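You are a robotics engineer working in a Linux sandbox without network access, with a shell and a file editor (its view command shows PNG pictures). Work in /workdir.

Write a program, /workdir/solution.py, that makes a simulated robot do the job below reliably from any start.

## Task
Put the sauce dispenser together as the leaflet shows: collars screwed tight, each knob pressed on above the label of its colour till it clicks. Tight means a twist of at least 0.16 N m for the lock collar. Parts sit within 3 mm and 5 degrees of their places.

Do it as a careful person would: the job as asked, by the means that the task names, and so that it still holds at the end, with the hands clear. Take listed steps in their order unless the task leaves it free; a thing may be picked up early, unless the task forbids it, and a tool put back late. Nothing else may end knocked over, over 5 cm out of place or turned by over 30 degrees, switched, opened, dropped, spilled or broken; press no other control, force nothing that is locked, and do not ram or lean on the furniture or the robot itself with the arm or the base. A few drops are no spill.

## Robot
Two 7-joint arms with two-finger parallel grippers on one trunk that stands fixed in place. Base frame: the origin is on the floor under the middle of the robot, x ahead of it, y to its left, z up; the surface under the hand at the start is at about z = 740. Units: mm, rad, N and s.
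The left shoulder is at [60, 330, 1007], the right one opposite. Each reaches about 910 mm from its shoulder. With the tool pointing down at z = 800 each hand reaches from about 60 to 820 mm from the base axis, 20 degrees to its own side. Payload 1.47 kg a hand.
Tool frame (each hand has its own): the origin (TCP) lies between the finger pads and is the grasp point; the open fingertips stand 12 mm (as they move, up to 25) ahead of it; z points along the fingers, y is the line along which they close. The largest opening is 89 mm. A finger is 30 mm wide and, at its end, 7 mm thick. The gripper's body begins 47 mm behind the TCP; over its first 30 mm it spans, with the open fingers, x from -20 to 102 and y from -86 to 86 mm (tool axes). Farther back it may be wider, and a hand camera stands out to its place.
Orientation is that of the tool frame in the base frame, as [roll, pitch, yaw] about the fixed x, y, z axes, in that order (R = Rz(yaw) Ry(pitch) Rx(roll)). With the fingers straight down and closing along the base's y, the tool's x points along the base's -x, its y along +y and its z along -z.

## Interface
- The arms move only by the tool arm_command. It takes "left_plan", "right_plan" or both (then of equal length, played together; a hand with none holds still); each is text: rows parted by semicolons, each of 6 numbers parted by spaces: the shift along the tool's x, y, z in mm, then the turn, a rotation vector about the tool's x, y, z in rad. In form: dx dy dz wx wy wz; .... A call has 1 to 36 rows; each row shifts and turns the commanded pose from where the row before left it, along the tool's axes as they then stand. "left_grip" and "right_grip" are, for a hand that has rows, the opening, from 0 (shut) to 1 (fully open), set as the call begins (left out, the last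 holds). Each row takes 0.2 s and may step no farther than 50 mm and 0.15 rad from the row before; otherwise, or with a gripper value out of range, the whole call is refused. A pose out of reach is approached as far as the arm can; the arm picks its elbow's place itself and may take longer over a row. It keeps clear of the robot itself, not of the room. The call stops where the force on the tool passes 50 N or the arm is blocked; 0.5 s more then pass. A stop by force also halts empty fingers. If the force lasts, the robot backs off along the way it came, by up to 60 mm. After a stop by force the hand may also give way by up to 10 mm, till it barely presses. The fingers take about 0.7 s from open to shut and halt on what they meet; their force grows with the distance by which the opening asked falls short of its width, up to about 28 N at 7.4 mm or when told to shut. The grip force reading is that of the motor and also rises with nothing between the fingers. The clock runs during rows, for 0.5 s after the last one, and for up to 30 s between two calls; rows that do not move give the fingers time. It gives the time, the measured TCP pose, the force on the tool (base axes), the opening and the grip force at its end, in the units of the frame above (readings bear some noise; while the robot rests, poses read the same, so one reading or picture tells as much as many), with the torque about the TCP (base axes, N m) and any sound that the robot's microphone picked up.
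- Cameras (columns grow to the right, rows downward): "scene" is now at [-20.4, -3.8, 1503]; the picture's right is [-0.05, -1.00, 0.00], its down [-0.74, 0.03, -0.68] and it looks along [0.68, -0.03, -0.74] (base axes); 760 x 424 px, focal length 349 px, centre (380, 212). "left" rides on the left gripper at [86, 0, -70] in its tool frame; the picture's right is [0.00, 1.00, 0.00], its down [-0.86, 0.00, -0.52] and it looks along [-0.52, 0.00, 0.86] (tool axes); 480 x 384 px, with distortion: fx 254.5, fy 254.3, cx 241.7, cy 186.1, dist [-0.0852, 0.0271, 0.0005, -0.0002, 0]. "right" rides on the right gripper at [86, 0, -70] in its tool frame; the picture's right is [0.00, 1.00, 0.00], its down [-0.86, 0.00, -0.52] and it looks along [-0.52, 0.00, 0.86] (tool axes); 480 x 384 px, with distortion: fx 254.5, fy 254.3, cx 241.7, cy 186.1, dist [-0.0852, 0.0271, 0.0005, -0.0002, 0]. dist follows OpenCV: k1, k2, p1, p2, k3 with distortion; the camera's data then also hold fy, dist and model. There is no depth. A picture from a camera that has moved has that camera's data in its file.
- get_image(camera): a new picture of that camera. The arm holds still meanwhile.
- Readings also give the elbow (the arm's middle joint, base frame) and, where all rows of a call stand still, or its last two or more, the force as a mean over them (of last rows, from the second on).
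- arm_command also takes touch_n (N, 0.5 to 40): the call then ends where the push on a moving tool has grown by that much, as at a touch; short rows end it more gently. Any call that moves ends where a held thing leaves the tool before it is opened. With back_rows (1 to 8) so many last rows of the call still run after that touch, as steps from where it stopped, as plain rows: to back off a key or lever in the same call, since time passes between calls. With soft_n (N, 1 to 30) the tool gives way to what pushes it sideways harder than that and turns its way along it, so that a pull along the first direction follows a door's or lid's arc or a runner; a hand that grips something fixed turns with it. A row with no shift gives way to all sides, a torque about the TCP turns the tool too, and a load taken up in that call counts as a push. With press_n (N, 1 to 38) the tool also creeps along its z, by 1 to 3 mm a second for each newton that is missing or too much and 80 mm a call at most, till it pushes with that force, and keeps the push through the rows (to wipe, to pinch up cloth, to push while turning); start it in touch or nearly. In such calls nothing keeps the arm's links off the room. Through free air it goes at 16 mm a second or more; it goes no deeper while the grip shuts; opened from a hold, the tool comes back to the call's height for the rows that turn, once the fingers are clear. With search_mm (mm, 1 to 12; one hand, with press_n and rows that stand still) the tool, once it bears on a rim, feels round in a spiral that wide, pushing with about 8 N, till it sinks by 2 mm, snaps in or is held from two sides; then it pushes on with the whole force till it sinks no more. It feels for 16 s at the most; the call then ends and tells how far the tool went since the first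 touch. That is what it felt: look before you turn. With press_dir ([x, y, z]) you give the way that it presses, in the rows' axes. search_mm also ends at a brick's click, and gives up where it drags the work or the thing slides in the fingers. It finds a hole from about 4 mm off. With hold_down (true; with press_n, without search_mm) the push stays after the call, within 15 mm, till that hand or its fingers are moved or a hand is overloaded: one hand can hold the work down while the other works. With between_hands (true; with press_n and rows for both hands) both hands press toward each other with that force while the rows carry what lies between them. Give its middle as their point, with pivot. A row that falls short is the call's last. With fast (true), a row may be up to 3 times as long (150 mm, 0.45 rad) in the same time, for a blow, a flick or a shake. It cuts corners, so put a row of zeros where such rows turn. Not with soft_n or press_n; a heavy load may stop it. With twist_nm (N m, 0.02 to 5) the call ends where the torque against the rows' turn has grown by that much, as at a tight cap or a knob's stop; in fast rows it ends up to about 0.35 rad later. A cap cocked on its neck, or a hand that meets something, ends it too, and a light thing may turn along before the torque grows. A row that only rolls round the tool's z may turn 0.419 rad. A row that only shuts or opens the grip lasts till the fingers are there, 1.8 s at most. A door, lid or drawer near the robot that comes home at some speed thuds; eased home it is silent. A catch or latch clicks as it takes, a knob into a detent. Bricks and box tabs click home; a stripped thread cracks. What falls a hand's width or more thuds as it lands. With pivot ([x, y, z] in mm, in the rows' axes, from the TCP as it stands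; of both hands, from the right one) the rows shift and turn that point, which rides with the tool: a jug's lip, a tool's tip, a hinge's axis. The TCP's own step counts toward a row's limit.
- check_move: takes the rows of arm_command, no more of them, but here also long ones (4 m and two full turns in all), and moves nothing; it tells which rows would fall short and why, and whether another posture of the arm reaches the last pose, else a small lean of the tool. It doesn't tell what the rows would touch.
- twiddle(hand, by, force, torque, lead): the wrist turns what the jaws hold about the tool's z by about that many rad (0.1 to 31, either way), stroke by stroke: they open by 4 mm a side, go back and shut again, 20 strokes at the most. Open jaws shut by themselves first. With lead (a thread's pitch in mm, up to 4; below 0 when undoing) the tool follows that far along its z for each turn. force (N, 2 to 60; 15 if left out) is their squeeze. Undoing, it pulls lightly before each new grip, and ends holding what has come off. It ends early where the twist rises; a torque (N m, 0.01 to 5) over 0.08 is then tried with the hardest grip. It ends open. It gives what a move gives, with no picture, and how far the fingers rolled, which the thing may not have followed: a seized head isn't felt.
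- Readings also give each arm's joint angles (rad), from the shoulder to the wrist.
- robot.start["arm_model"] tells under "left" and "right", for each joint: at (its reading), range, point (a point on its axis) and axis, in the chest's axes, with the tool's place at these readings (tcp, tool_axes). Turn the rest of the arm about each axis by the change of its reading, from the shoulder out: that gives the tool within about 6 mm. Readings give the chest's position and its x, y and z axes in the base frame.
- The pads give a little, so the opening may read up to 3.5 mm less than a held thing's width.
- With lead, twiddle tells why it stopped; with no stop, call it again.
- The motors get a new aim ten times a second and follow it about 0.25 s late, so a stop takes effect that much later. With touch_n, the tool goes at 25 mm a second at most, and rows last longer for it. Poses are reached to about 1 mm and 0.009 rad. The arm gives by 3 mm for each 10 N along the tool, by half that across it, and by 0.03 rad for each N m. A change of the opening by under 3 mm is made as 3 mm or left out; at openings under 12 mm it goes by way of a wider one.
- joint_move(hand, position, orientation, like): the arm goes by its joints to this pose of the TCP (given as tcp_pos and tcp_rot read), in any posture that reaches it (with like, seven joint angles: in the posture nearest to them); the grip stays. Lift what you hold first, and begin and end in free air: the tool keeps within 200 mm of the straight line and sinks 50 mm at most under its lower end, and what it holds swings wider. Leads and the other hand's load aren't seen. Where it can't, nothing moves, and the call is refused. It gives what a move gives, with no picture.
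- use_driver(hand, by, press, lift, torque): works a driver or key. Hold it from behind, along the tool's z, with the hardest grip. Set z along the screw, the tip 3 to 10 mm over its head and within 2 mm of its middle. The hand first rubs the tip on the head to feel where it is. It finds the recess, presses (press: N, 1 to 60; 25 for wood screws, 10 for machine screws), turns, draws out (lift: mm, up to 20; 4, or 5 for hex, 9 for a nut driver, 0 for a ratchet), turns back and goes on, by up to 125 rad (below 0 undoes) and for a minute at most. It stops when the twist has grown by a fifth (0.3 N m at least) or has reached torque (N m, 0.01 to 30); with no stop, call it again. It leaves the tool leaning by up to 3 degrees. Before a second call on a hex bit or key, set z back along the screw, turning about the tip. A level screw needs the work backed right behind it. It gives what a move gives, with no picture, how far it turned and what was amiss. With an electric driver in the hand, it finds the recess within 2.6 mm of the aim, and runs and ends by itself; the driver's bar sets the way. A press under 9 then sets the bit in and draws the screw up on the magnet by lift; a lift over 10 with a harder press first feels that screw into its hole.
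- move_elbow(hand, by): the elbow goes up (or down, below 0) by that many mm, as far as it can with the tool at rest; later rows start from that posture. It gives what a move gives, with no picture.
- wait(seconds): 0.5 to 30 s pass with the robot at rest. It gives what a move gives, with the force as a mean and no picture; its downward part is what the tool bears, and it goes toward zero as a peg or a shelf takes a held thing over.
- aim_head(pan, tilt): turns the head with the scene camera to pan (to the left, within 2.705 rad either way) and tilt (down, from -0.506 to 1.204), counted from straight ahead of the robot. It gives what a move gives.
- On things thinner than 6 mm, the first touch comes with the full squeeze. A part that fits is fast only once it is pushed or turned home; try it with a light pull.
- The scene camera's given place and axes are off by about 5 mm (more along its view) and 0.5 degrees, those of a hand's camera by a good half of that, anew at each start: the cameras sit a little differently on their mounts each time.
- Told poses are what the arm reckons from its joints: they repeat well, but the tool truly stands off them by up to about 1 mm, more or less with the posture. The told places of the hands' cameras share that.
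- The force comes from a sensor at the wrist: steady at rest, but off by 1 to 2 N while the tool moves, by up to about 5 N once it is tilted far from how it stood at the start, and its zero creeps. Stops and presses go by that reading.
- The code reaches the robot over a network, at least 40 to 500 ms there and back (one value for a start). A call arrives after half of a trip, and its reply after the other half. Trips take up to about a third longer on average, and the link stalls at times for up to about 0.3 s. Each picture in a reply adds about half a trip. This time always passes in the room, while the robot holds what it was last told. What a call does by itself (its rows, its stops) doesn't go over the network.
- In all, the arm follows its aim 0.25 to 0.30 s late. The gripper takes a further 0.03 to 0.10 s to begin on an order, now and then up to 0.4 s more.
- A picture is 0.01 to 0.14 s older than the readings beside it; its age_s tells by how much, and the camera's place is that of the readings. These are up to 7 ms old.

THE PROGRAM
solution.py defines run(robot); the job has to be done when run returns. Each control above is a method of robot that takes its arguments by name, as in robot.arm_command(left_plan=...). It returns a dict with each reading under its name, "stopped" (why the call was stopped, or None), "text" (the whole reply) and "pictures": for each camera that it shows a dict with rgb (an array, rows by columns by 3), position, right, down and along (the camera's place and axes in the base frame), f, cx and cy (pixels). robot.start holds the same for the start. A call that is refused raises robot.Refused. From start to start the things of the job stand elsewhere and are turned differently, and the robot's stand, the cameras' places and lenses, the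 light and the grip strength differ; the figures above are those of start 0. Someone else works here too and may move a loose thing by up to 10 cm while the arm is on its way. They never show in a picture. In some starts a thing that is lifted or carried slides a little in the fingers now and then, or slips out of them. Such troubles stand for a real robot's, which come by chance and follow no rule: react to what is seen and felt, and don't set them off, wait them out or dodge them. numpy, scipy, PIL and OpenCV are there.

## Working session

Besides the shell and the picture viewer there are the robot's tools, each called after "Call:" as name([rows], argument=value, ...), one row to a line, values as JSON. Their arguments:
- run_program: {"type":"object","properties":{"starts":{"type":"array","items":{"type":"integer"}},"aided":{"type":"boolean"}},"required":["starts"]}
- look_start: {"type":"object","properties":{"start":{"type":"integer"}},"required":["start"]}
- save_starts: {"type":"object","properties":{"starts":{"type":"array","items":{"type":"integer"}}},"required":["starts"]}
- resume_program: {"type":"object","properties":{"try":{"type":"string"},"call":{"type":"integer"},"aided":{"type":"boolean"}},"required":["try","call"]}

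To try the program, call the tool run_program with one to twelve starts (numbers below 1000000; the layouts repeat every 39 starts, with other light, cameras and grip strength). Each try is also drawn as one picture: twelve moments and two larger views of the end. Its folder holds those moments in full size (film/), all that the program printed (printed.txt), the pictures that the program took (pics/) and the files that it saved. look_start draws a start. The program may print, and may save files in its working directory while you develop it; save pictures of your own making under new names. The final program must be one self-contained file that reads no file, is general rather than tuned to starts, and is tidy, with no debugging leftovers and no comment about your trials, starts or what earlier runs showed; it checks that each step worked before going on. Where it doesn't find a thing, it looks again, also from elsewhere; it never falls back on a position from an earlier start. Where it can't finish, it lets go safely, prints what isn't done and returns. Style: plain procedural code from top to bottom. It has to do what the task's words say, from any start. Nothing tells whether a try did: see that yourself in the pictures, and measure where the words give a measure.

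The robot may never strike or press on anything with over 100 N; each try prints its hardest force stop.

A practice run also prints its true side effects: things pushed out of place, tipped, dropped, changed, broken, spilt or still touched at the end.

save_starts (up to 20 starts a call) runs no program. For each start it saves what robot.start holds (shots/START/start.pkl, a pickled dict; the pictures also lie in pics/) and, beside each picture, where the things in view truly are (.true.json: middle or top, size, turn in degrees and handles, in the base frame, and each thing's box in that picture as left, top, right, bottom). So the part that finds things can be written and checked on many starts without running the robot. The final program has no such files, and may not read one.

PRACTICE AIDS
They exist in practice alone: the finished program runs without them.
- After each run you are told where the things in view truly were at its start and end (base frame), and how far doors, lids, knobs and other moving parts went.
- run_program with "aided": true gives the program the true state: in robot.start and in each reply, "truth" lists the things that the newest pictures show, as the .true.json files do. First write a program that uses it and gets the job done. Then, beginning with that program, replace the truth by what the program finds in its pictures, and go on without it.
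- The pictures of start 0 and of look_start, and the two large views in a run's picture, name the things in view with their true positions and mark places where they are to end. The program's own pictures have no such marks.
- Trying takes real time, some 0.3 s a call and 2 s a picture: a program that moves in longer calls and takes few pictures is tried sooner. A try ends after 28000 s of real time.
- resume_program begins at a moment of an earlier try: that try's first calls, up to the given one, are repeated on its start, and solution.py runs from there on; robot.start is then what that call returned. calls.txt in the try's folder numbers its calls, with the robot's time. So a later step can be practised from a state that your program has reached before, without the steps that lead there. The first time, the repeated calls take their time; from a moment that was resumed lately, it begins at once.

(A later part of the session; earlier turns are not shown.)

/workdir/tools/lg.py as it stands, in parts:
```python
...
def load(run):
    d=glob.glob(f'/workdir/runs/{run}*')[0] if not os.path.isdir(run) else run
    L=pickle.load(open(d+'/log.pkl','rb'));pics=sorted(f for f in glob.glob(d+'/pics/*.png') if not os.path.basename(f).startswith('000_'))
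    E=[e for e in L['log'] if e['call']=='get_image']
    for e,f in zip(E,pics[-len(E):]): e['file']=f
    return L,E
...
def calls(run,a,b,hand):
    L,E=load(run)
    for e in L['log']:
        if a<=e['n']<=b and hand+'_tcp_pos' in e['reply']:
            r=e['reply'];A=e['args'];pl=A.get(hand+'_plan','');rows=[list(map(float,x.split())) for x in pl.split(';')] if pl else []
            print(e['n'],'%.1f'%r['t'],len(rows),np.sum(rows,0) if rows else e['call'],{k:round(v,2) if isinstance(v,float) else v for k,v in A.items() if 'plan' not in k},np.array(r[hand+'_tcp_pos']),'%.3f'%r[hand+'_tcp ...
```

```bash
cd /workdir; sed -n 330,620p src/g_task.py
```

```text
# By how much an opening may lie off the place where it is seen.
OFFSETS = np.stack(np.meshgrid(*[np.arange(-4, 4.1, 0.25)] * 2), -1).reshape(-1, 2)
# How far each thing may be off its known pose when it is measured again.
SPREADS = {"body": [1, 1, 0.4, 0, 0, 0.006], "lid": [1, 1, 0.4, 0.003, 0.003, 0.01],
           "barrel": [1, 1, 0.4, 0.003, 0.003, 0.03], "plunger": [0.5, 0.5, 0.4, 0.01, 0.01, 0],
           "collar": [1, 1, 0.4, 0.003, 0.003, 0], "knob": [1, 1, 0.4, 0.003, 0.003, 0]}


def key_of(hand, kind):
    return ("", kind) if kind == "body" else (hand, kind)


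def measure_held(hand, view, slide):
    """Update how the part lies in the fingers, where it can swing and may have slid down by up to `slide`."""
    kind, held = JOB["held"][hand]
    if kind in ("ball", "spring"):
        return
    spread = [1.2, 0.2, 2.0 if slide else 0.3, 0.004, 0.05, {"lid": 0.01, "barrel": 0.04}.get(kind, 0)]
    found = []
    for drop in range(0, slide + 1, 5):
        start, pivot = raised(view["tool"] @ held, -drop), view["tool"] @ frame((0, 0, 15))
        pose, quality = fit(MODELS[kind], start, [view], spread, span=14, pivot=pivot)
        found.append((quality - 0.008 * drop, pose))
    quality, pose = max(found, key=lambda match: match[0])
    if quality > 0.25:
        JOB["held"][hand] = (kind, np.linalg.inv(view["tool"]) @ pose)


def measure_seated(hand, kind, view, spread=None):
    """Match a thing at a hand's well to a view, together with the last one from above if it has not moved since."""
    key = key_of(hand, kind)
    shape, start = MODELS["stem" if kind == "plunger" else kind], JOB["things"][key]
    others = [(MODELS[k]["solids"], JOB["things"][h, k]) for h, k in JOB["done"]
              if k in ("lid", "collar") and (h, k) != key]
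    if hand in JOB["held"]:
        others.append((hull_of(JOB["held"][hand][0]), held_pose(hand)))
    pose, quality = fit(shape, start, [view], spread or SPREADS[kind], span=8, others=others)
    if hand in JOB["held"] and np.linalg.norm((pose - start)[:2, 3]) < 1.5:
        view["load"] = others.pop()
        pose, quality = fit(shape, start, [JOB["overhead"][hand], view], SPREADS[kind], span=4, others=others)
    return pose, quality


def measure_target(hand, kind, view):
    """Update the pose of the thing that a part goes into. Returns whether it was seen."""
    pose, quality = measure_seated(hand, kind, view)
    if quality > 0.3:
        JOB["things"][key_of(hand, kind)] = pose
    return quality > 0.3


def gate_pose(hand, gate):
    """Where a part's foot is as it comes to a gate."""
    kind, height = gate[:2]
    target = well_pose(hand) if kind == "body" else JOB["things"][hand, kind]
    return frame(place(target, (0, 0, height)), yaw_of(target))


def plan_insertion(hand, kind):
    """How far to turn a part about the upright so that the hand has the most room while putting it in."""
    held, entry = JOB["held"][hand][1], gate_pose(hand, GATES[kind][0])
    things = near_to(obstacles(skip=[(hand, "plunger"), (hand, "barrel"), (hand, "collar")]), entry[:3, 3], 200)
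    points = np.vstack(hand_points(PARTS[kind]["width"] + 12))
    count = {"lid": 1, "barrel": 4}.get(kind, 24)
    ranked = []
    for turn in np.arange(count) * 2 * np.pi / count:
        tool = entry @ frame((0, 0, 0), turn) @ np.linalg.inv(held)
        gap = clearance(place(raised(tool, TABLE + PARTS[kind]["rest"] - entry[2, 3]), points), things)
        twist, short = abs(twist_of(hand, tool)), max(8 - spare_reach(hand, raised(tool, 40)), 0)
        ranked.append((min(tightness(gap), 100) + 3 * twist + 500 * (twist > MOST_TWIST) + 20 * short, turn))
    return min(ranked)[1]


def tool_over(hand, gate, turn, height, aim=(0, 0)):
    """The tool pose that holds the part upright at some height over a gate."""
    foot = frame((*aim, height)) @ gate_pose(hand, gate) @ frame((0, 0, 0), turn)
    return foot @ np.linalg.inv(JOB["held"][hand][1])


def chance(misses, play_room, doubt):
    """How likely a part goes in when it is set down off the middle."""
    return 1 / (1 + np.exp((np.linalg.norm(misses, axis=-1) - play_room) / doubt))


def pass_gate(hand, gate, turn):
    """Lower the part through a gate. Each time it lands on the rim, that rules out some places for the opening."""
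    target, _, play_room, sway = gate
    along, across = (OFFSETS @ unit(tool_of(hand)[:2, axis]) for axis in (0, 1))
    belief = (1 + (along / 1.8) ** 2 + (across / 1.1) ** 2) ** -3
    for attempt in range(14):
        aim = OFFSETS[np.argmax(chance(OFFSETS[:, None] - OFFSETS, play_room, 0.25) @ belief)]
        nudge = sway * (0, 0, 1, -1, 0, 2, -2)[attempt % 7]
        align(hand, tool_over(hand, gate, turn + nudge, 5, aim), JOB["held"][hand][1][:3, 3])
        rim = gate_pose(hand, gate)[:3, 3]
        touched = feel_down(hand, 0, held_pose(hand)[2, 3] - rim[2] + 6.5)
        check_grip(hand)
        offset = held_pose(hand)[:3, 3] - rim
        if not touched or offset[2] < -4:
            return
        belief *= 1 - 0.85 * chance(OFFSETS - offset[:2], play_room, 0.15)
        JOB["held"][hand] = (JOB["held"][hand][0], np.linalg.inv(tool_of(hand)) @ raised(held_pose(hand), -offset[2]))
        lift(hand, 7, pace=7)
        view = look(hand)
        measure_held(hand, view, 0)
        measure_target(hand, target, view)
    raise Trouble("the %s does not go in" % JOB["held"][hand][0])


def approach(hand, kind):
    """Carry a part over its well and measure both. Returns how the part is turned there."""
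    gate = GATES[kind][0]
    for _ in range(3):
        turn = plan_insertion(hand, kind)
        travel(hand, tool_over(hand, gate, turn, 35 if gate[0] == "plunger" else 24), pace=36)
        check_grip(hand)
        view = look(hand)
        measure_held(hand, view, 10)
        if measure_target(hand, gate[0], view):
            return turn
        measure_body(hand)
    raise Trouble("the place for the %s is not to be seen" % kind)


def insert(hand, kind):
    """Lower a part into its well till it rests there, or can drop the rest of the way. The fingers keep hold."""
    turn, gates, rest = approach(hand, kind), GATES[kind], TABLE + PARTS[kind]["rest"]
    if kind == "ball":
        move(hand, tool_over(hand, gates[0], turn, 10), pace=12)
    else:
        pass_gate(hand, gates[0], turn)
    for gate in gates[1:]:
        feel_down(hand, held_pose(hand)[2, 3] - gate_pose(hand, gate)[2, 3] - 9, force=6)
        view = look(hand)
        measure_held(hand, view, 0)
        measure_target(hand, gate[0], view)
        pass_gate(hand, gate, turn)
    way = held_pose(hand)[2, 3] - rest
    if kind in ("ball", "spring"):
        feel_down(hand, way)
    elif way > 1.5 and not feel_down(hand, way - 4, min(way, 4) + 5):
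        raise Trouble("the %s finds nothing to rest on" % kind)
    check_grip(hand)


def screw_collar(hand):
    """Turn the collar down the barrel's thread, stroke by stroke, till it is tight."""
    axis, width = place(JOB["things"][hand, "barrel"], (0, 0, 110)), PARTS["collar"]["width"]
    lead, turned = 3.0 / (2 * np.pi), 0.0
    for _ in range(7):
        z = axis[2] - 3.5 - min(turned, 12.5) * lead + fingertip(width)
        start = tool_pose((axis[0], axis[1], z), bearing(hand, axis) + 2.3)
        back = pose_numbers(hand, start)[3] - pose_numbers(hand, tool_of(hand))[3]
        if turned:
            play(hand, [(0, 0, 0, 0, 0, -back / 14)] * 14)
        move(hand, start)
        if abs(grip(hand, 0) - width) > 4:
            grip(hand, width + 9)
            raise Trouble("the jaws did not close on the collar")
        steps = []
        while sum(steps) < 4.5:
            steps.append(0.25 if turned + sum(steps) < 10.5 else 0.125)
        before = pose_numbers(hand, tool_of(hand))[3]
        stopped = play(hand, [(0, 0, step * lead, 0, 0, step) for step in steps], twist_nm=0.1)
        tight = bool(stopped) and tighten(hand)
        turned += before - pose_numbers(hand, tool_of(hand))[3]
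        grip(hand, width + 9)
        if tight:
            # The barrel has turned along until its flange met the rails: set it midway between them again.
            grip(hand, 0)
            play(hand, [(0, 0, 0, 0, 0, -0.0125)] * 4)
            grip(hand, width + 9)
            return turned
    raise Trouble("the collar does not come tight")


def tighten(hand):
    """Turn on in small steps. Returns whether the twist has come well over what counts as tight."""
    for _ in range(12):
        play(hand, [(0, 0, 0, 0, 0, 0.05), np.zeros(6)])
        if reading(hand, "torque")[2] > 0.24:
            return True
    return False


def press_knob(hand):
    """Press on the knob's top with the shut fingertips till it clicks."""
    top = place(JOB["things"][hand, "plunger"], (0, 0, 95)) + (0, 0, 15)
    grip(hand, 0)
    move(hand, tool_pose(top + (0, 0, fingertip(0) + 7), pose_numbers(hand, tool_of(hand))[3]), pace=12)
    if feel_down(hand, 0, 14, force=3):
        for force in (26, 36):
            if "snap" not in JOB["heard"]:
                play(hand, [np.zeros(6)] * 8, press_n=force)
    lift(hand, 30)
    if "snap" not in JOB["heard"]:
        raise Trouble("the knob did not click")


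# ---------------------------------------------------------------- checking, and the job as a whole

def look_into_well(hand, kind):
    """A view from straight over the well, as near as the parts in it allow."""
    centre = JOB["things"][hand, kind if kind in ("lid", "barrel") else "barrel"][:3, 3]
    view = look_down_from(hand, centre, range(1000, 1100, 15))
    if view is None:
        raise Trouble("the %s well is out of reach" % hand)
    return view


def bore_contrast(hand, kind, view):
    """How much brighter than the bore's wall the place of the ball or of the spring's top coil looks from above."""
    barrel = measure_seated(hand, "barrel", view)[0]
    height, radii = (22, (0.5, 2, 3.5)) if kind == "ball" else (68, (10, 11, 12))
    rings = [ring(radius, height, spacing=1e3)[:, :3] for radius in radii] + [ring(13, 90, spacing=1e3)[:, :3]]
    light = sample(view["smooth"], project(view, place(barrel, rings))).mean(-1)
    return light[:3].max(0).mean() / light[3].mean()


def verify(hand, kind):
    """Whether a look from above shows the part in its place."""
    things, seat = JOB["things"], TABLE + PARTS[kind]["seat"]
    things[hand, kind] = frame((*things[hand, kind][:2, 3], seat), yaw_of(things[hand, kind]))
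    before, view = JOB["overhead"][hand], look_into_well(hand, kind)
    if kind in ("ball", "spring"):
        good = bore_contrast(hand, kind, view) > 1.0 * bore_contrast(hand, kind, before)
    else:
        pose, quality = measure_seated(hand, kind, view, np.add(SPREADS[kind], (0.5, 0.5, 2, 0.015, 0.015, 0)).tolist())
        good = quality > 0.35 and abs(pose[2, 3] - seat) < 3.5 and pose[2, 2] > np.cos(0.05)
    JOB["overhead"][hand] = view
    for following in STEPS[STEPS.index(kind) + 1:][:1]:
        for target in {gate[0] for gate in GATES[following]}:
            measure_target(hand, target, view)
    return good


def install(hand, kind):
    if (hand, kind) not in JOB["things"]:
        search_for(hand, kind)
    if kind == "lid":
        measure_body(hand)
    JOB["heard"] = ""
    pick_up(hand, kind)
    insert(hand, kind)
    let_go(hand, 0 if kind == "collar" else hover_height(kind))
    if kind == "collar":
        screw_collar(hand)
        lift(hand, 80, pace=30)
    if kind == "knob":
        press_knob(hand)
    if not verify(hand, kind):
        print("doubt", hand, kind)
    JOB["done"].append((hand, kind))


def assemble():
    find_labels(take_stock())
    bring_body_within_reach()
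    hands = list(SIDE)
    for kind in STEPS:
        for hand in hands:
            for attempt in range(4):
                try:
                    install(hand, kind)
                    break
                except Trouble as trouble:
                    print("%s %s: %s" % (hand, kind, trouble))
                    if hand in JOB["held"]:
                        set_down(hand)
                    if attempt == 3 or "not to be found" in str(trouble):
                        raise
        hands.reverse()


def run(robot):
    JOB.clear()
    JOB.update(robot=robot, reading=robot.start, heard="", mount=dict.fromkeys(SIDE, NOMINAL_MOUNT), things={},
               misses={(hand, kind): [] for hand in SIDE for kind in STEPS}, held={}, done=[], overhead={}, bench={})
    try:
        assemble()
    except (Trouble, robot.Refused) as trouble:
        print("Not finished:", trouble)
    for hand in SIDE:
        park(hand)
```

```bash
cd /workdir; cat runs/016_start1/log.txt | cut -c1-170; cat runs/016_start1/printed.txt
```

```text
  51.7 #23   body q 0.86 err [1.2, -0.7, 0.2] yaw -0.2 tilt 0.0/0
  51.7 #24 GRASP left lid [623.96, 272.14, 794.88, -0.02, -0.0, 0.0] tw 0.08 open 29
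  55.1 #26   loose lid q 0.79 err [1.9, 1.0, -0.2] yaw -0.1 tilt 0.0/0
  58.8 #28   feel free z 793.5 F [-0.1, -0.2, -0.2] T [0.03, -0.01, 0.01] w 28.8
  65.3 #32   held lid q 0.76 err [1.8, -0.8, 1.2] yaw 0.0 tilt 0.3/0
  65.3 #32   seated body q 0.86 [533.2, -30.7, 740.1] err [1.2, -0.7, 0.1] yaw -0.2 tilt 0.0/0
  71.9 #37   feel free foot [580.8, 6.1, 821.9] F [0.0, 0.3, -1.2] T [-0.05, 0.05, 0.0] w 12.0
  73.2 #38   feel touched foot [580.8, 6.2, 822.1] F [0.3, 0.1, -1.2] T [-0.02, 0.04, 0.02] w 12.0
  78.2 #42   seated lid q 0.79 [580.8, 6.5, 821.4] err [2.1, -0.6, -0.1] yaw 0.0 tilt 0.3/0
  78.2 #42   seated lid q 0.78 [580.8, 6.5, 821.2] err [2.1, -0.5, -0.3] yaw 0.0 tilt 0.1/0
  78.2 #42   verify True
  78.2 #42 DONE left lid
  85.3 #45   body q 0.80 err [0.6, -0.0, -0.8] yaw -0.1 tilt 0.0/0
  85.3 #46 GRASP right lid [616.51, -328.64, 794.88, -0.0, -0.0, 0.0] tw -0.00 open 29
  88.6 #48   loose lid q 0.80 err [0.5, -0.7, -0.9] yaw 0.0 tilt 0.0/0
  92.4 #50   feel free z 793.8 F [-0.1, -0.2, 0.0] T [0.03, -0.01, -0.01] w 28.8
  99.7 #54   held lid q 0.72 err [1.8, -0.6, 0.0] yaw -0.0 tilt 0.4/0
  99.7 #54   seated body q 0.87 [532.9, -30.1, 738.9] err [0.9, -0.1, -1.1] yaw -0.3 tilt 0.0/0
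 104.6 #57   feel free foot [485.2, -66.6, 821.4] F [-0.4, -0.4, -1.8] T [0.13, 0.03, -0.01] w 12.0
 112.0 #61   seated lid q 0.79 [484.7, -65.8, 820.5] err [0.4, -0.8, -0.9] yaw -0.3 tilt 0.5/0
 112.0 #61   seated lid q 0.79 [484.7, -65.7, 820.3] err [0.2, -0.6, -1.1] yaw -0.3 tilt 0.1/0
 112.0 #61   verify True
 112.0 #61 DONE right lid
 112.0 #62 GRASP right barrel [710.25, -215.75, 858.46, 0.71, -0.0, 0.0] tw 0.54 open 50
 115.1 #64   loose barrel q 0.70 err [-0.9, -0.9, -0.0] yaw 0.1 tilt 0.0/0
 118.2 #66   feel free z 858.0 F [-0.2, 0.0, 0.1] T [-0.01, -0.04, -0.01] w 50.0
 125.1 #70   held barrel q 0.48 err [-1.2, -0.1, -0.3] yaw -1.8 tilt 0.1/0
 125.1 #70   seated lid q 0.77 [484.8, -65.7, 820.2] err [0.3, -0.7, -1.2] yaw -0.4 tilt 0.2/0
 131.9 #75   feel free foot [484.8, -65.9, 826.3] F [-0.3, 0.0, -0.6] T [0.05, 0.01, -0.02] w 32.8
 134.8 #76   feel free foot [484.9, -66.2, 777.3] F [-0.4, -0.1, -0.2] T [0.07, -0.02, -0.01] w 32.0
 134.8 #77   held barrel q 0.49 err [-0.3, -0.6, 0.4] yaw -0.0 tilt 1.0/1
 134.8 #77   seated lid q 0.74 [484.9, -65.9, 820.3] err [-0.5, -0.8, -1.2] yaw -0.3 tilt 0.3/0
 139.8 #80   feel free foot [484.7, -65.5, 763.2] F [-0.2, -0.3, -0.3] T [0.04, -0.01, -0.01] w 32.0
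 142.0 #81   feel touched foot [485.0, -65.4, 757.3] F [-0.2, -0.2, 0.7] T [0.04, -0.02, -0.01] w 32.0
 147.6 #85   seated barrel q 0.74 [486.0, -65.9, 755.6] err [0.1, -0.7, -1.4] yaw -0.3 tilt 0.2/0
 147.6 #85   seated barrel q 0.73 [486.1, -65.6, 756.3] err [0.1, -0.6, -0.7] yaw -0.4 tilt 0.1/0
 147.6 #85   verify True
 147.6 #85 DONE right barrel
 147.6 #86 GRASP left barrel [715.24, 156.82, 858.46, -0.8, -0.0, 0.0] tw -0.54 open 50
 155.1 #89   loose barrel q 0.67 err [0.2, 1.6, 0.3] yaw -0.1 tilt 0.0/0
 158.3 #91   feel free z 858.0 F [0.1, 0.0, 0.0] T [0.0, 0.02, 0.0] w 50.0
 164.6 #95   held barrel q 0.33 err [-0.4, 0.2, -0.4] yaw 0.1 tilt 0.5/0
 164.6 #95   seated lid q 0.76 [580.7, 6.7, 821.3] err [2.0, -0.3, -0.2] yaw 0.1 tilt 0.2/0
 169.1 #97   feel touched foot [580.5, 6.8, 829.6] F [-0.3, 0.2, -0.4] T [-0.02, 0.01, -0.01] w 32.4
 170.2 #99   held barrel q 0.46 err [1.5, 0.7, 4.2] yaw 0.6 tilt 1.1/0
 170.2 #99   seated lid q 0.79 [580.9, 6.5, 821.2] err [1.2, 0.6, -0.3] yaw 0.0 tilt 0.2/0
 176.4 #104   feel free foot [581.4, 6.2, 826.4] F [-0.2, 0.1, -0.5] T [-0.01, -0.01, 0.0] w 32.4
 179.1 #105   feel free foot [580.9, 6.3, 779.5] F [-0.1, 0.0, -0.5] T [0.01, 0.0, 0.0] w 32.4
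 179.1 #106   held barrel q 0.39 err [1.6, -0.0, 3.4] yaw 0.3 tilt 0.0/1
 179.1 #106   seated lid q 0.75 [581.0, 6.3, 821.2] err [1.3, 0.3, -0.3] yaw 0.0 tilt 0.2/0
 183.7 #109   feel free foot [580.4, 6.2, 763.9] F [-0.3, 0.1, -0.6] T [-0.01, -0.04, 0.0] w 32.4
 185.4 #110   feel touched foot [580.8, 6.1, 761.0] F [0.0, 0.2, 0.1] T [-0.02, 0.0, 0.0] w 32.4
 192.1 #114   seated barrel q 0.76 [581.1, 5.6, 757.6] err [1.8, -0.2, 0.6] yaw 0.2 tilt 0.3/0
 192.1 #114   seated barrel q 0.75 [580.8, 5.9, 757.3] err [1.7, -0.1, 0.3] yaw 0.3 tilt 0.1/0
 192.1 #114   verify True
 192.1 #114 DONE left barrel
 192.1 #115 GRASP left ball [560.0, 282.23, 770.95, -0.1, -0.0, 0.0] tw 0.00 open 32
 197.3 #117   loose ball q 0.50 err [0.2, 0.5, -0.0] yaw 0.0 tilt 0.0/0
 200.2 #119   feel free z 770.7 F [0.1, 0.0, 0.1] T [-0.01, 0.01, 0.0] w 32.4
 207.1 #123   held ball q 0.50 err [-0.8, 0.8, -0.1] yaw 0.0 tilt 0.6/4
 207.1 #123   seated barrel q 0.69 [580.7, 5.8, 758.7] err [1.5, -0.1, 1.7] yaw 0.5 tilt 0.1/0
 209.6 #125   feel free foot [580.4, 6.7, 868.6] F [-0.3, -0.1, -0.2] T [0.01, -0.04, 0.0] w 16.0
 215.3 #129   bore ball 0.870
 215.3 #129   bore ball 0.237
 215.3 #129   seated barrel q 0.77 [580.5, 5.7, 758.0] err [1.3, -0.2, 1.0] yaw -0.2 tilt 0.3/0
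 215.3 #129   verify True
 215.3 #129 DONE left ball
 215.3 #130 GRASP right ball [442.0, -266.0, 766.95, 0.17, -0.0, 0.0] tw 0.00 open 32
 222.3 #133   loose ball q 0.50 err [-0.3, -0.4, -0.0] yaw 0.0 tilt 0.0/0
 225.2 #135   feel free z 767.4 F [-0.2, -0.3, 0.3] T [0.03, -0.02, -0.01] w 32.4
 231.3 #139   held ball q 0.50 err [0.0, -0.5, 0.2] yaw 0.0 tilt 0.5/1
 231.3 #139   seated barrel q 0.67 [486.0, -65.4, 757.2] err [0.0, -0.5, 0.2] yaw -0.1 tilt 0.1/0
 233.6 #141   feel free foot [485.9, -65.3, 868.6] F [-0.1, -0.1, 0.3] T [0.01, -0.01, -0.01] w 16.0
 233.6 #142 HEARD thud
 237.8 #145   bore ball 0.776
 237.8 #145   bore ball 0.360
 237.8 #145   seated barrel q 0.71 [485.6, -65.4, 756.7] err [-0.4, -0.4, -0.3] yaw -0.3 tilt 0.1/0
 237.8 #145   verify True
 237.8 #145 DONE right ball
 240.3 #147   loose spring q 0.66 err [-0.1, -0.1, 0.1] yaw 0.0 tilt 0.0/0
 240.3 #148 GRASP right spring [580.95, -194.08, 790.94, 0.26, -0.0, 0.0] tw 0.00 open 41
 243.3 #150   loose spring q 0.53 err [-0.0, -0.8, -0.1] yaw 0.0 tilt 0.0/0
 246.4 #152   feel free z 791.3 F [-0.5, -0.5, 0.5] T [0.06, -0.06, -0.02] w 40.4
 252.3 #156   held spring q 0.53 err [0.3, -0.5, -0.1] yaw 0.0 tilt 0.2/1
 252.3 #156   seated barrel q 0.67 [485.7, -65.5, 756.9] err [-0.3, -0.6, -0.1] yaw -0.6 tilt 0.1/0
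 258.0 #160   feel free foot [485.9, -66.0, 860.5] F [-0.5, -0.7, 0.1] T [0.08, -0.07, -0.01] w 24.4
 259.2 #161   feel free foot [486.1, -65.7, 849.1] F [0.2, -0.5, -0.1] T [0.07, 0.04, -0.01] w 24.4
 263.7 #165   bore spring 1.052
 263.7 #165   bore spring 0.774
 263.7 #165   seated barrel q 0.71 [485.7, -65.7, 756.3] err [-0.3, -0.7, -0.7] yaw -0.3 tilt 0.1/0
 263.7 #165   verify True
 263.7 #165 DONE right spring
 270.2 #168   loose spring q 0.61 err [1.5, 0.2, 0.1] yaw 0.0 tilt 0.0/0
 270.2 #169 GRASP left spring [592.49, 153.19, 790.99, 0.58, -0.0, 0.0] tw 0.90 open 41
 274.7 #171   loose spring q 0.55 err [0.5, -0.3, 0.0] yaw 0.0 tilt 0.0/0
 277.6 #173   feel free z 790.9 F [0.0, 0.0, 0.2] T [0.0, 0.01, 0.0] w 41.2
 284.9 #177   held spring q 0.55 err [0.7, 0.2, 7.4] yaw 0.0 tilt 0.3/2
 284.9 #177   seated barrel q 0.69 [580.2, 5.6, 758.7] err [1.0, -0.2, 1.7] yaw 0.2 tilt 0.3/0
 291.6 #182   feel free foot [579.9, 5.6, 861.7] F [0.1, 0.0, -0.1] T [0.0, 0.02, 0.01] w 23.6
 292.8 #183   feel free foot [579.8, 5.7, 848.8] F [0.2, 0.2, -0.2] T [-0.02, 0.0, 0.0] w 23.6
 298.2 #187   bore spring 1.105
 298.2 #187   bore spring 0.794
 298.2 #187   seated barrel q 0.76 [580.0, 5.5, 757.9] err [0.8, -0.3, 0.9] yaw -0.5 tilt 0.3/0
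 298.2 #187   verify True
 298.2 #187 DONE left spring
 298.2 #188 GRASP left plunger [640.09, 158.56, 830.88, -0.29, -0.0, 0.0] tw 0.00 open 29
 302.6 #190   loose plunger q 0.65 err [0.0, 0.8, 0.5] yaw 0.0 tilt 0.0/0
 306.1 #192   feel free z 830.0 F [0.0, 0.1, 0.0] T [-0.02, 0.01, 0.01] w 28.4
 312.2 #196   held plunger q 0.46 err [0.2, 0.8, 1.9] yaw 0.0 tilt 0.5/0
 312.2 #196   seated barrel q 0.74 [579.9, 5.5, 758.2] err [0.7, -0.2, 1.2] yaw -0.3 tilt 0.4/0
 316.4 #198   feel free foot [580.0, 6.1, 860.9] F [-0.1, 0.3, -0.6] T [-0.04, -0.01, 0.01] w 11.6
 319.8 #199   feel touched foot [580.3, 6.2, 828.8] F [0.0, -0.1, 0.2] T [0.01, 0.01, 0.01] w 11.6
 325.4 #203   seated plunger q 0.96 [580.4, 6.2, 828.2] err [0.6, 1.0, 1.7] yaw 0.0 tilt 0.3/0
 325.4 #203   seated barrel q 0.73 [580.9, 5.3, 757.6] err [1.7, 0.5, 0.6] yaw 0.0 tilt 0.4/0
 325.4 #203   seated plunger q 0.92 [580.4, 6.2, 827.2] err [0.6, 1.0, 0.7] yaw 0.0 tilt 0.3/0
 325.4 #203   verify True
 325.4 #203 DONE left plunger
 325.4 #204 GRASP right plunger [635.23, -215.93, 830.88, 0.2, -0.0, 0.0] tw 0.00 open 29
 332.6 #207   loose plunger q 0.57 err [-0.6, -0.6, 0.4] yaw 0.0 tilt 0.0/0
 336.2 #209   feel free z 831.1 F [-0.2, -0.4, 0.4] T [0.05, 0.0, -0.02] w 29.2
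 342.1 #213   held plunger q 0.38 err [-0.7, -0.8, 0.9] yaw 0.0 tilt 0.9/0
 342.1 #213   seated barrel q 0.68 [485.6, -65.7, 756.4] err [-0.4, -0.7, -0.6] yaw -0.2 tilt 0.1/0
 347.2 #216   feel free foot [485.7, -66.1, 859.5] F [-0.2, -0.6, -0.3] T [0.08, -0.01, -0.01] w 11.6
 350.0 #217   feel touched foot [485.8, -66.1, 827.8] F [0.0, -0.3, 0.6] T [0.02, 0.03, -0.01] w 11.6
 354.8 #221   seated plunger q 0.97 [485.9, -66.0, 827.1] err [-0.6, -0.7, 0.6] yaw 0.0 tilt 0.6/0
 354.8 #221   seated barrel q 0.73 [485.9, -65.8, 756.0] err [-0.1, -0.7, -1.0] yaw -0.3 tilt 0.1/0
 354.8 #221   seated plunger q 0.97 [486.0, -65.9, 827.0] err [-0.6, -0.7, 0.5] yaw 0.0 tilt 0.6/0
 354.8 #221   verify True
 354.8 #221 DONE right plunger
 354.8 #222 GRASP right collar [438.71, -371.04, 765.46, -0.11, -0.0, 0.0] tw 0.00 open 60
 358.6 #224   loose collar q 0.65 err [-0.5, -1.1, 0.7] yaw 0.0 tilt 0.0/0
 361.5 #226   feel free z 765.9 F [-0.2, -0.8, 0.3] T [0.11, -0.02, -0.01] w 60.8
 369.3 #230   held collar q 0.25 err [0.0, -0.5, 0.9] yaw 0.0 tilt 0.6/0
 369.3 #230   seated plunger q 0.72 [486.0, -65.7, 827.4] err [-0.6, -0.5, 0.9] yaw 0.0 tilt 0.5/0
 374.6 #233   feel free foot [487.0, -65.1, 915.1] F [0.0, -0.2, 0.1] T [0.03, 0.02, -0.01] w 43.6
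 377.0 #234   feel free foot [486.8, -65.7, 875.0] F [0.1, -0.4, 0.3] T [0.05, 0.03, -0.01] w 43.6
 377.0 #235   held collar q 0.50 err [0.8, -0.7, 1.4] yaw 0.0 tilt 0.5/0
 377.0 #235   seated barrel q 0.68 [485.5, -65.5, 756.4] err [-0.3, -0.5, -0.6] yaw 0.2 tilt 0.3/0
 381.0 #237   feel touched foot [485.9, -65.1, 862.4] F [0.3, -0.2, 0.4] T [0.03, -0.05, -0.01] w 43.6
 413.5 #251 STOP stopped in row 22 (right hand): the torque grew by the amount asked; the commanded pose is now the measured one
 425.0 #256   tighten True F [-3.5, -1.3, 1.2] T [0.01, 0.09, 0.27] w 43.6
 431.2 #260   screwed 12.540999999999999
 436.9 #263   seated collar q 0.57 [484.6, -64.7, 855.4] err [-0.4, 0.2, -0.1] yaw 0.0 tilt 0.2/0
 436.9 #263   seated plunger q 0.97 [485.7, -65.7, 827.3] err [0.6, -0.3, 0.8] yaw 0.0 tilt 0.4/0
 436.9 #263   verify True
 436.9 #263 DONE right collar
 436.9 #264 GRASP left collar [452.74, 397.69, 765.46, 0.17, -0.0, 0.0] tw 0.00 open 60
 442.7 #267   loose collar q 0.67 err [0.3, 0.9, 0.9] yaw 0.0 tilt 0.0/0
 445.6 #269   feel free z 766.5 F [-0.2, 0.4, -0.2] T [-0.05, -0.01, 0.01] w 60.4
 453.9 #273   held collar q 0.27 err [0.8, 0.4, 1.8] yaw 0.0 tilt 0.6/0
 453.9 #273   seated plunger q 0.68 [580.7, 6.6, 827.6] err [0.8, 1.3, 1.1] yaw 0.0 tilt 0.4/0
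 460.6 #278   feel free foot [580.9, 6.2, 916.4] F [-0.2, -0.1, -0.2] T [0.02, -0.02, 0.0] w 43.6
 463.1 #279   feel free foot [580.7, 5.9, 877.0] F [0.0, -0.1, -0.3] T [0.03, 0.01, 0.0] w 43.6
 463.1 #280   held collar q 0.55 err [0.8, -0.1, 1.6] yaw 0.0 tilt 0.1/1
 463.1 #280   seated barrel q 0.65 [580.6, 5.3, 758.5] err [1.4, 0.6, 1.5] yaw 0.6 tilt 0.3/0
 469.2 #282   feel free foot [580.8, 5.8, 863.1] F [-1.0, 0.5, 2.0] T [0.0, -0.07, 0.01] w 43.6
 470.5 #283   feel touched foot [580.7, 5.6, 862.9] F [0.0, -0.3, 0.3] T [-0.02, -0.03, 0.0] w 43.6
 501.0 #297 STOP stopped in row 22 (left hand): the torque grew by the amount asked; the commanded pose is now the measured one
 510.2 #301   tighten True F [-0.2, 0.3, -0.1] T [-0.05, 0.0, 0.25] w 42.4
 516.0 #305   screwed 12.501
 520.6 #308   seated collar q 0.60 [581.1, 6.3, 856.3] err [1.1, 0.3, 0.8] yaw 0.0 tilt 0.3/0
 520.6 #308   seated plunger q 0.96 [580.8, 6.7, 827.7] err [0.1, 0.5, 1.2] yaw 0.0 tilt 0.5/0
 520.6 #308   verify True
 520.6 #308 DONE left collar
 520.6 #309 GRASP left knob [399.18, 266.92, 767.25, -0.18, -0.0, 0.0] tw 0.00 open 53
 525.5 #311   loose knob q 0.69 err [1.2, 0.5, 0.1] yaw 0.0 tilt 0.0/0
 528.4 #313   feel free z 767.6 F [-0.1, 0.3, -0.3] T [-0.03, -0.01, 0.0] w 52.8
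 535.9 #317   held knob q 0.28 err [-0.7, 1.2, -2.0] yaw 0.0 tilt 2.8/0
 535.9 #317   seated plunger q 0.65 [580.7, 6.4, 827.6] err [0.1, 0.4, 1.1] yaw 0.0 tilt 0.5/0
 541.9 #321   feel free foot [581.5, 5.7, 915.8] F [-0.1, 0.3, -0.2] T [-0.03, 0.0, 0.0] w 35.6
 544.1 #322   feel touched foot [582.0, 5.0, 912.0] F [-0.6, 0.3, 1.0] T [-0.02, -0.01, 0.0] w 35.6
 551.8 #327   feel touched z 960.8 F [-0.2, 0.2, 0.5] T [-0.01, -0.01, -0.01] w 0.0
 551.8 #328 HEARD snap
 555.3 #329 TROUBLE in ('press_knob', 'left') the left arm did not get where it was sent: out of reach
 555.3 #330 GRASP left knob [581.93, 5.0, 939.29, -0.56, -0.0, 0.0] tw -0.00 open 53
 556.4 #332   loose knob q 0.69 err [0.5, -0.5, -0.7] yaw 0.0 tilt 0.4/0
 559.2 #334   feel free z 938.8 F [-0.3, 0.3, -0.2] T [-0.03, -0.04, 0.0] w 52.4
 563.0 #338   held knob q 0.32 err [-0.7, 1.6, -2.3] yaw 0.0 tilt 2.9/0
 563.0 #338   seated plunger q 0.40 [580.8, 6.6, 827.7] err [0.1, -0.5, -45.8] yaw 0.0 tilt 0.5/0
 568.5 #341   feel free foot [581.8, 5.7, 915.9] F [-0.1, 0.2, -0.7] T [-0.06, 0.0, 0.0] w 35.6
 570.4 #342   feel free foot [581.6, 5.7, 911.0] F [-0.8, 0.3, 2.4] T [-0.03, 0.03, 0.01] w 35.6
 570.4 #342 TROUBLE in ('insert', 'left', 'knob') the knob finds nothing to rest on
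 570.4 #343 STOP stopped in row 9 (left hand): the held thing left the tool; the commanded pose is now the measured one
 572.9 #343 TROUBLE in ('set_down', 'left') the left arm did not get where it was sent: stopped in row 9 (left hand): the held thing left the tool; the commanded pose is 
left knob: the left arm did not get where it was sent: out of reach
left knob: the knob finds nothing to rest on
Not finished: the left arm did not get where it was sent: stopped in row 9 (left hand): the held thing left the tool; the commanded pose is now the measured one
done 12 of 14, 345 calls, sim 577 s, real 1245 s
```

```bash
cd /workdir; for s in 0 10 2; do echo == $s; cat runs/016_start$s/log.txt | cut -c1-170; cat runs/016_start$s/printed.txt; done
```

```text
== 0
  52.9 #23   body q 0.87 err [1.0, 0.1, -1.2] yaw 0.5 tilt 0.0/0
  52.9 #23 SLIDE [-108    6    0]
  61.2 #25   feel touched z 852.6 F [-0.6, 0.0, 1.2] T [-0.03, 0.0, 0.0] w 34.4
  72.2 #31   body q 0.88 err [1.2, 0.4, -1.7] yaw -0.1 tilt 0.0/0
  72.2 #31 SLIDE [-108   54    0]
  80.7 #33   feel free z 821.8 F [0.1, 0.2, 0.1] T [-0.03, 0.01, 0.0] w 33.7
  95.4 #39   body q 0.88 err [1.4, -0.3, -1.3] yaw 0.3 tilt 0.0/0
  95.4 #39 SLIDE [-6 12  0]
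 104.4 #41   feel free z 823.1 F [-0.2, 0.1, 0.3] T [-0.03, -0.03, -0.01] w 34.4
 110.3 #45 TROUBLE in ('slide_body', 'right') the right arm did not get where it was sent: out of reach
Not finished: the right arm did not get where it was sent: out of reach
done 0 of 14, 47 calls, sim 116 s, real 210 s
== 10
  54.0 #23   body q 0.89 err [0.5, 1.7, -0.4] yaw -0.2 tilt 0.0/0
  54.0 #23 SLIDE [-24  30   0]
  61.4 #25   feel free z 823.3 F [0.1, 0.0, 0.1] T [0.01, 0.01, 0.01] w 33.8
  68.2 #29 TROUBLE in ('slide_body', 'right') the right arm did not get where it was sent: out of reach
Not finished: the right arm did not get where it was sent: out of reach
done 0 of 14, 31 calls, sim 74 s, real 140 s
== 2
  59.4 #26   body q 0.91 err [0.1, -0.9, -0.5] yaw 0.0 tilt 0.0/0
  59.4 #27 GRASP left lid [617.36, 217.1, 794.88, 0.0, -0.0, 0.0] tw 0.20 open 29
  62.6 #29   loose lid q 0.84 err [1.0, -0.8, -0.8] yaw 0.1 tilt 0.0/0
  66.2 #31   feel free z 794.1 F [-0.8, 0.8, 0.1] T [-0.1, -0.12, 0.01] w 28.8
  69.0 #34 STOP stopped in row 4 (left hand): the held thing left the tool; the commanded pose is now the measured one
  70.3 #34 TROUBLE in ('approach', 'left', 'lid') the left arm did not get where it was sent: stopped in row 4 (left hand): the held thing left the tool; the commanded po
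  71.7 #35 TROUBLE in ('set_down', 'left') the lid slipped out of the fingers
left lid: the left arm did not get where it was sent: stopped in row 4 (left hand): the held thing left the tool; the commanded pose is now the measured one
Not finished: the lid slipped out of the fingers
done 0 of 14, 37 calls, sim 75 s, real 150 s
```

```bash
cd /workdir; cat > /tmp/a.py <<'E'
exec(open('/workdir/tools/lg.py').read())
calls('016_start1',322,345,'left')
print()
calls('016_start0',23,47,'right')
print()
calls('016_start10',23,31,'right')
print()
calls('016_start2',29,37,'left')
L,E=load('016_start1')
for e in L['log']:
    if 326<=e['n']<=329: print(e['n'],e['reply'].get('left_joint angles'),e['reply'].get('left_tcp_rot'),e['reply'].get('left_torque'),e['reply'].get('left_wrist_force'))
E
python3 /tmp/a.py
```

```text
24 59.2 25 [ 50.66 -56.71  80.11  -0.43  -0.39   2.12] {'right_grip': 0.38} [669.9 -13.3 868.3] -1.649 F-0.4 T0.01 w 34.0  
25 61.2 10 [ 0.    0.25 45.    0.    0.    0.  ] {'touch_n': 6} [670.1 -13.2 852.6] -1.647 F1.2 T0.00 w 34.4 stopped in row 6 (right hand): 
26 62.3 2 [0. 0. 0. 0. 0. 0.] {'right_grip': 0.38} [670.3 -13.2 852.6] -1.647 F0.6 T0.01 w 34.0  
27 63.8 4 [  0.    -0.25 -45.     0.     0.     0.  ] {} [670.3 -13.6 897.3] -1.647 F-0.5 T0.01 w 34.0  
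28 69.5 25 [-51.47  62.64 -50.4    0.42   0.39  -2.12] {'right_grip': 1.0} [565.7 -34.2 932.4] 0.529 F0.3 T0.03 w 88.7  
30 72.2 3 [-20.61  55.9  -73.45  -0.04   0.     0.09] {'right_grip': 1.0} [ 549.8 -106.2  991.7] 0.428 F-0.3 T0.07 w 88.7  
32 78.0 24 [ 39.57 -60.53 139.55  -0.41  -0.39   1.98] {'right_grip': 0.38} [657.9 -86.6 867.3] -1.609 F0.1 T0.01 w 33.7  
33 80.7 10 [-0.14  0.07 45.    0.    0.    0.  ] {'touch_n': 6} [657.8 -87.  821.8] -1.607 F0.1 T0.00 w 33.7  
34 82.2 2 [0. 0. 0. 0. 0. 0.] {'right_grip': 0.0} [656.3 -86.9 822.5] -1.608 F0.0 T-0.01 w 12.1  
35 86.2 16 [-49.95 109.93   0.2    0.     0.     0.  ] {} [556.9 -38.9 822.4] -1.616 F-0.3 T0.03 w 12.1  
36 87.9 2 [0. 0. 0. 0. 0. 0.] {'right_grip': 0.38} [556.9 -38.9 822.3] -1.616 F0.0 T0.01 w 33.7  
37 89.4 4 [  0.41  -0.39 -45.     0.     0.     0.  ] {} [549.4 -32.9 866.6] -1.609 F-0.2 T0.01 w 33.7  
38 95.4 26 [-36.81  62.24 -78.43   0.44   0.39  -2.14] {'right_grip': 1.0} [455.2 -64.2 931.8] 0.590 F-0.2 T0.04 w 88.4  
40 101.8 26 [ 49.37 -56.12  80.17  -0.44  -0.4    2.15] {'right_grip': 0.38} [558.7 -37.3 867.7] -1.618 F0.3 T0.01 w 34.4  
41 104.4 10 [ 0.    0.07 45.    0.    0.    0.  ] {'touch_n': 6} [559.2 -37.9 823.1] -1.618 F0.3 T-0.01 w 34.4  
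42 105.7 2 [0. 0. 0. 0. 0. 0.] {'right_grip': 0.0} [557.1 -37.7 822.5] -1.616 F0.9 T-0.04 w 12.1  
43 106.8 2 [-11.72   6.54   0.01   0.     0.     0.  ] {} [556.5 -36.5 822.6] -1.625 F1.1 T0.05 w 12.1  
44 108.9 2 [0. 0. 0. 0. 0. 0.] {'right_grip': 0.38} [556.5 -36.4 822.6] -1.625 F-0.1 T0.01 w 33.7  
45 110.3 4 [  0.41  -0.07 -45.     0.     0.     0.  ] {} [552.7 -26.  867.7] -1.616 F-0.1 T0.00 w 33.7  
46 111.2 0 arm_command {} [552.7 -25.9 867.8] -1.616 F0.1 T0.00 w 33.7  
47 115.5 18 [ 222.09  362.94 -102.19    0.16    0.2    -1.61] {} [ 399.2 -470.6  978.9] 0.000 F0.0 T0.02 w 33.7  

24 58.7 17 [ -8.88 -16.3   61.33   0.25  -0.4   -1.26] {'right_grip': 0.38} [ 605.  -146.1  868.7] 1.580 F0.1 T0.00 w 33.8  
25 61.4 10 [-0.09 -0.07 45.    0.    0.    0.  ] {'touch_n': 6} [ 605.3 -146.   823.3] 1.578 F0.1 T0.01 w 33.8  
26 63.0 2 [0. 0. 0. 0. 0. 0.] {'right_grip': 0.0} [ 605.  -146.   823.5] 1.583 F0.5 T0.19 w 12.2  
27 64.7 5 [ 30.29 -23.63   0.02   0.     0.     0.  ] {} [ 587.3 -125.7  823.3] 1.564 F0.1 T-0.07 w 12.2  
28 66.7 2 [0. 0. 0. 0. 0. 0.] {'right_grip': 0.38} [ 587.3 -125.9  823.3] 1.562 F0.1 T0.00 w 33.8  
29 68.2 4 [ -0.32   0.39 -45.     0.     0.     0.  ] {} [ 581.5 -116.1  868.7] 1.579 F0.0 T0.00 w 33.8  
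30 69.2 0 arm_command {} [ 581.4 -116.2  868.5] 1.579 F-0.1 T0.00 w 33.8  
31 73.6 18 [-333.57   90.96 -140.96   -0.16    0.2     1.57] {} [ 400.9 -470.4  980.5] 0.003 F-0.1 T-0.01 w 33.8  

30 63.6 1 [-0.56  0.88 12.4  -0.   -0.    0.  ] {} [617.1 216.6 842.1] -0.004 F-0.2 T0.01 w 28.8  
31 66.2 10 [ 0.    0.08 47.5   0.    0.    0.  ] {'touch_n': 5} [617.1 216.7 794.1] -0.004 F0.1 T0.01 w 28.8  
32 67.6 2 [0. 0. 0. 0. 0. 0.] {'left_grip': 0.0} [617.1 216.8 794.3] -0.004 F-0.4 T0.04 w 11.9  
33 69.0 4 [  0.    -0.06 -35.     0.     0.     0.  ] {} [616.6 216.4 828.6] -0.005 F-2.6 T0.00 w 11.9  
34 70.3 15 [-109.44  237.06  -73.42    0.      0.      0.06] {} [616.8 216.6 910.1] -0.003 F-0.6 T0.01 w 0.0 stopped in row 4 (left hand):  
35 71.7 4 [ 0.2  -0.33 81.    0.   -0.   -0.  ] {} [616.3 217.4 829.2] -0.003 F-0.1 T0.01 w 0.0  
36 74.5 11 [-202.16 -252.47 -168.76   -0.      0.2    -0.  ] {} [398.8 469.6 979.5] 0.004 F-0.2 T0.00 w 0.0  
37 75.3 0 arm_command {} [399.2 469.5 979.4] 0.004 F-0.4 T0.00 w 0.0  
```

```bash
cd /workdir; sed -i "s#d=glob.glob(f'/workdir/runs/{run}\*')\[0\] if not os.path.isdir(run) else run#d='/workdir/runs/'+run#" tools/lg.py; sed -i "s#'F%.1f'%r\[hand+'_wrist_force'\]\[2\]#'F',np.array(r[hand+'_wrist_force'])#" tools/lg.py; cat > /tmp/a.py <<'E'
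exec(open('/workdir/tools/lg.py').read())
calls('016_start1',320,334,'left')
print()
calls('016_start0',33,37,'right')
calls('016_start0',42,45,'right')
print()
calls('016_start10',26,29,'right')
E
python3 /tmp/a.py; ls runs/016_start1; grep -n "^3[23][0-9]\|^ *32[6-9]" runs/016_start1/calls.txt | cut -c1-200 | head
```

```text
320 539.4 1 [-0.22  0.48  0.51  0.    0.    0.  ] {} [583.4   5.4 955.4] -0.569 F [-0.2  0.2 -0.4] T0.00 w 35.6  
321 541.9 9 [ 0.49  0.04 10.45  0.    0.    0.  ] {'touch_n': 4} [583.4   4.4 944.7] -0.570 F [-0.1  0.3 -0.2] T0.00 w 35.6  
322 544.1 6 [0.32 0.02 6.84 0.   0.   0.  ] {'touch_n': 4} [583.9   3.7 940.9] -0.569 F [-0.6  0.3  1. ] T0.00 w 35.6 stopped in row 6 (left hand):  
323 545.4 2 [0. 0. 0. 0. 0. 0.] {'left_grip': 0.51} [584.1   5.  940.7] -0.569 F [ 0.   0.1 -0.1] T0.00 w 45.6  
324 546.6 3 [ -1.88  -0.14 -39.96   0.     0.     0.  ] {} [583.8   4.4 980.9] -0.569 F [ 0.1  0.1 -0.4] T-0.01 w 45.6  
325 548.1 2 [0. 0. 0. 0. 0. 0.] {'left_grip': 0.0} [583.8   4.2 980.7] -0.569 F [ 0.1  0.1 -0.4] T-0.01 w 0.0  
326 549.1 2 [-2.68 -0.45 12.   -0.    0.05 -0.  ] {} [581.8   6.  968.7] -0.567 F [-0.4  0.   0. ] T-0.01 w 0.0  
327 551.8 12 [ 0.    0.01 14.    0.    0.    0.  ] {'touch_n': 3} [581.7   6.3 960.8] -0.569 F [-0.2  0.2  0.5] T-0.01 w 0.0 stopped in row 10 (left hand): 
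328 554.1 8 [0. 0. 0. 0. 0. 0.] {'press_n': 26} [583.1   5.7 959.7] -0.571 F [-4.8  1.9 26.1] T0.00 w 0.0  snap
329 555.3 3 [  0.36   0.02 -30.     0.     0.     0.  ] {} [581.5   6.  969.9] -0.571 F [ 0.   0.  -0.4] T-0.01 w 0.0  
331 556.4 1 [ 0.9   0.57 -9.4  -0.    0.   -0.01] {'left_grip': 0.59} [582.1   4.6 980. ] -0.553 F [-0.1  0.3 -0.2] T0.00 w 52.4  
333 557.4 1 [-0.91 -0.46 12.93 -0.    0.    0.  ] {} [581.7   5.5 967.4] -0.553 F [ 0.   0.3 -0.1] T0.00 w 52.4  
334 559.2 6 [ 0.06  0.02 28.33  0.    0.    0.  ] {'touch_n': 5} [581.2   6.1 938.8] -0.562 F [-0.3  0.3 -0.2] T0.00 w 52.4  

33 80.7 10 [-0.14  0.07 45.    0.    0.    0.  ] {'touch_n': 6} [657.8 -87.  821.8] -1.607 F [0.1 0.2 0.1] T0.00 w 33.7  
34 82.2 2 [0. 0. 0. 0. 0. 0.] {'right_grip': 0.0} [656.3 -86.9 822.5] -1.608 F [-3.7 -0.8  0. ] T-0.01 w 12.1  
35 86.2 16 [-49.95 109.93   0.2    0.     0.     0.  ] {} [556.9 -38.9 822.4] -1.616 F [11.8 -4.6 -0.3] T0.03 w 12.1  
36 87.9 2 [0. 0. 0. 0. 0. 0.] {'right_grip': 0.38} [556.9 -38.9 822.3] -1.616 F [0.1 0.  0. ] T0.01 w 33.7  
37 89.4 4 [  0.41  -0.39 -45.     0.     0.     0.  ] {} [549.4 -32.9 866.6] -1.609 F [-0.1  0.1 -0.2] T0.01 w 33.7  
42 105.7 2 [0. 0. 0. 0. 0. 0.] {'right_grip': 0.0} [557.1 -37.7 822.5] -1.616 F [-4.  -0.4  0.9] T-0.04 w 12.1  
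43 106.8 2 [-11.72   6.54   0.01   0.     0.     0.  ] {} [556.5 -36.5 822.6] -1.625 F [  1.8 -12.8   1.1] T0.05 w 12.1  
44 108.9 2 [0. 0. 0. 0. 0. 0.] {'right_grip': 0.38} [556.5 -36.4 822.6] -1.625 F [ 0.2 -0.2 -0.1] T0.01 w 33.7  
45 110.3 4 [  0.41  -0.07 -45.     0.     0.     0.  ] {} [552.7 -26.  867.7] -1.616 F [-0.2  0.1 -0.1] T0.00 w 33.7  

26 63.0 2 [0. 0. 0. 0. 0. 0.] {'right_grip': 0.0} [ 605.  -146.   823.5] 1.583 F [-1.4 -0.2  0.5] T0.19 w 12.2  
27 64.7 5 [ 30.29 -23.63   0.02   0.     0.     0.  ] {} [ 587.3 -125.7  823.3] 1.564 F [ 7.4 -9.4  0.1] T-0.07 w 12.2  
28 66.7 2 [0. 0. 0. 0. 0. 0.] {'right_grip': 0.38} [ 587.3 -125.9  823.3] 1.562 F [-0.1  0.   0.1] T0.00 w 33.8  
29 68.2 4 [ -0.32   0.39 -45.     0.     0.     0.  ] {} [ 581.5 -116.1  868.7] 1.579 F [0. 0. 0.] T0.00 w 33.8  
calls.txt
film
film.png
log.pkl
log.txt
pics
printed.txt
solution.py
320:320 539.4 s arm_command
321:321 541.9 s arm_command
322:322 544.1 s arm_command
323:323 545.4 s arm_command
324:324 546.6 s arm_command
325:325 548.1 s arm_command
326:326 549.1 s arm_command
327:327 551.8 s arm_command
328:328 554.1 s arm_command
329:329 555.3 s arm_command
```

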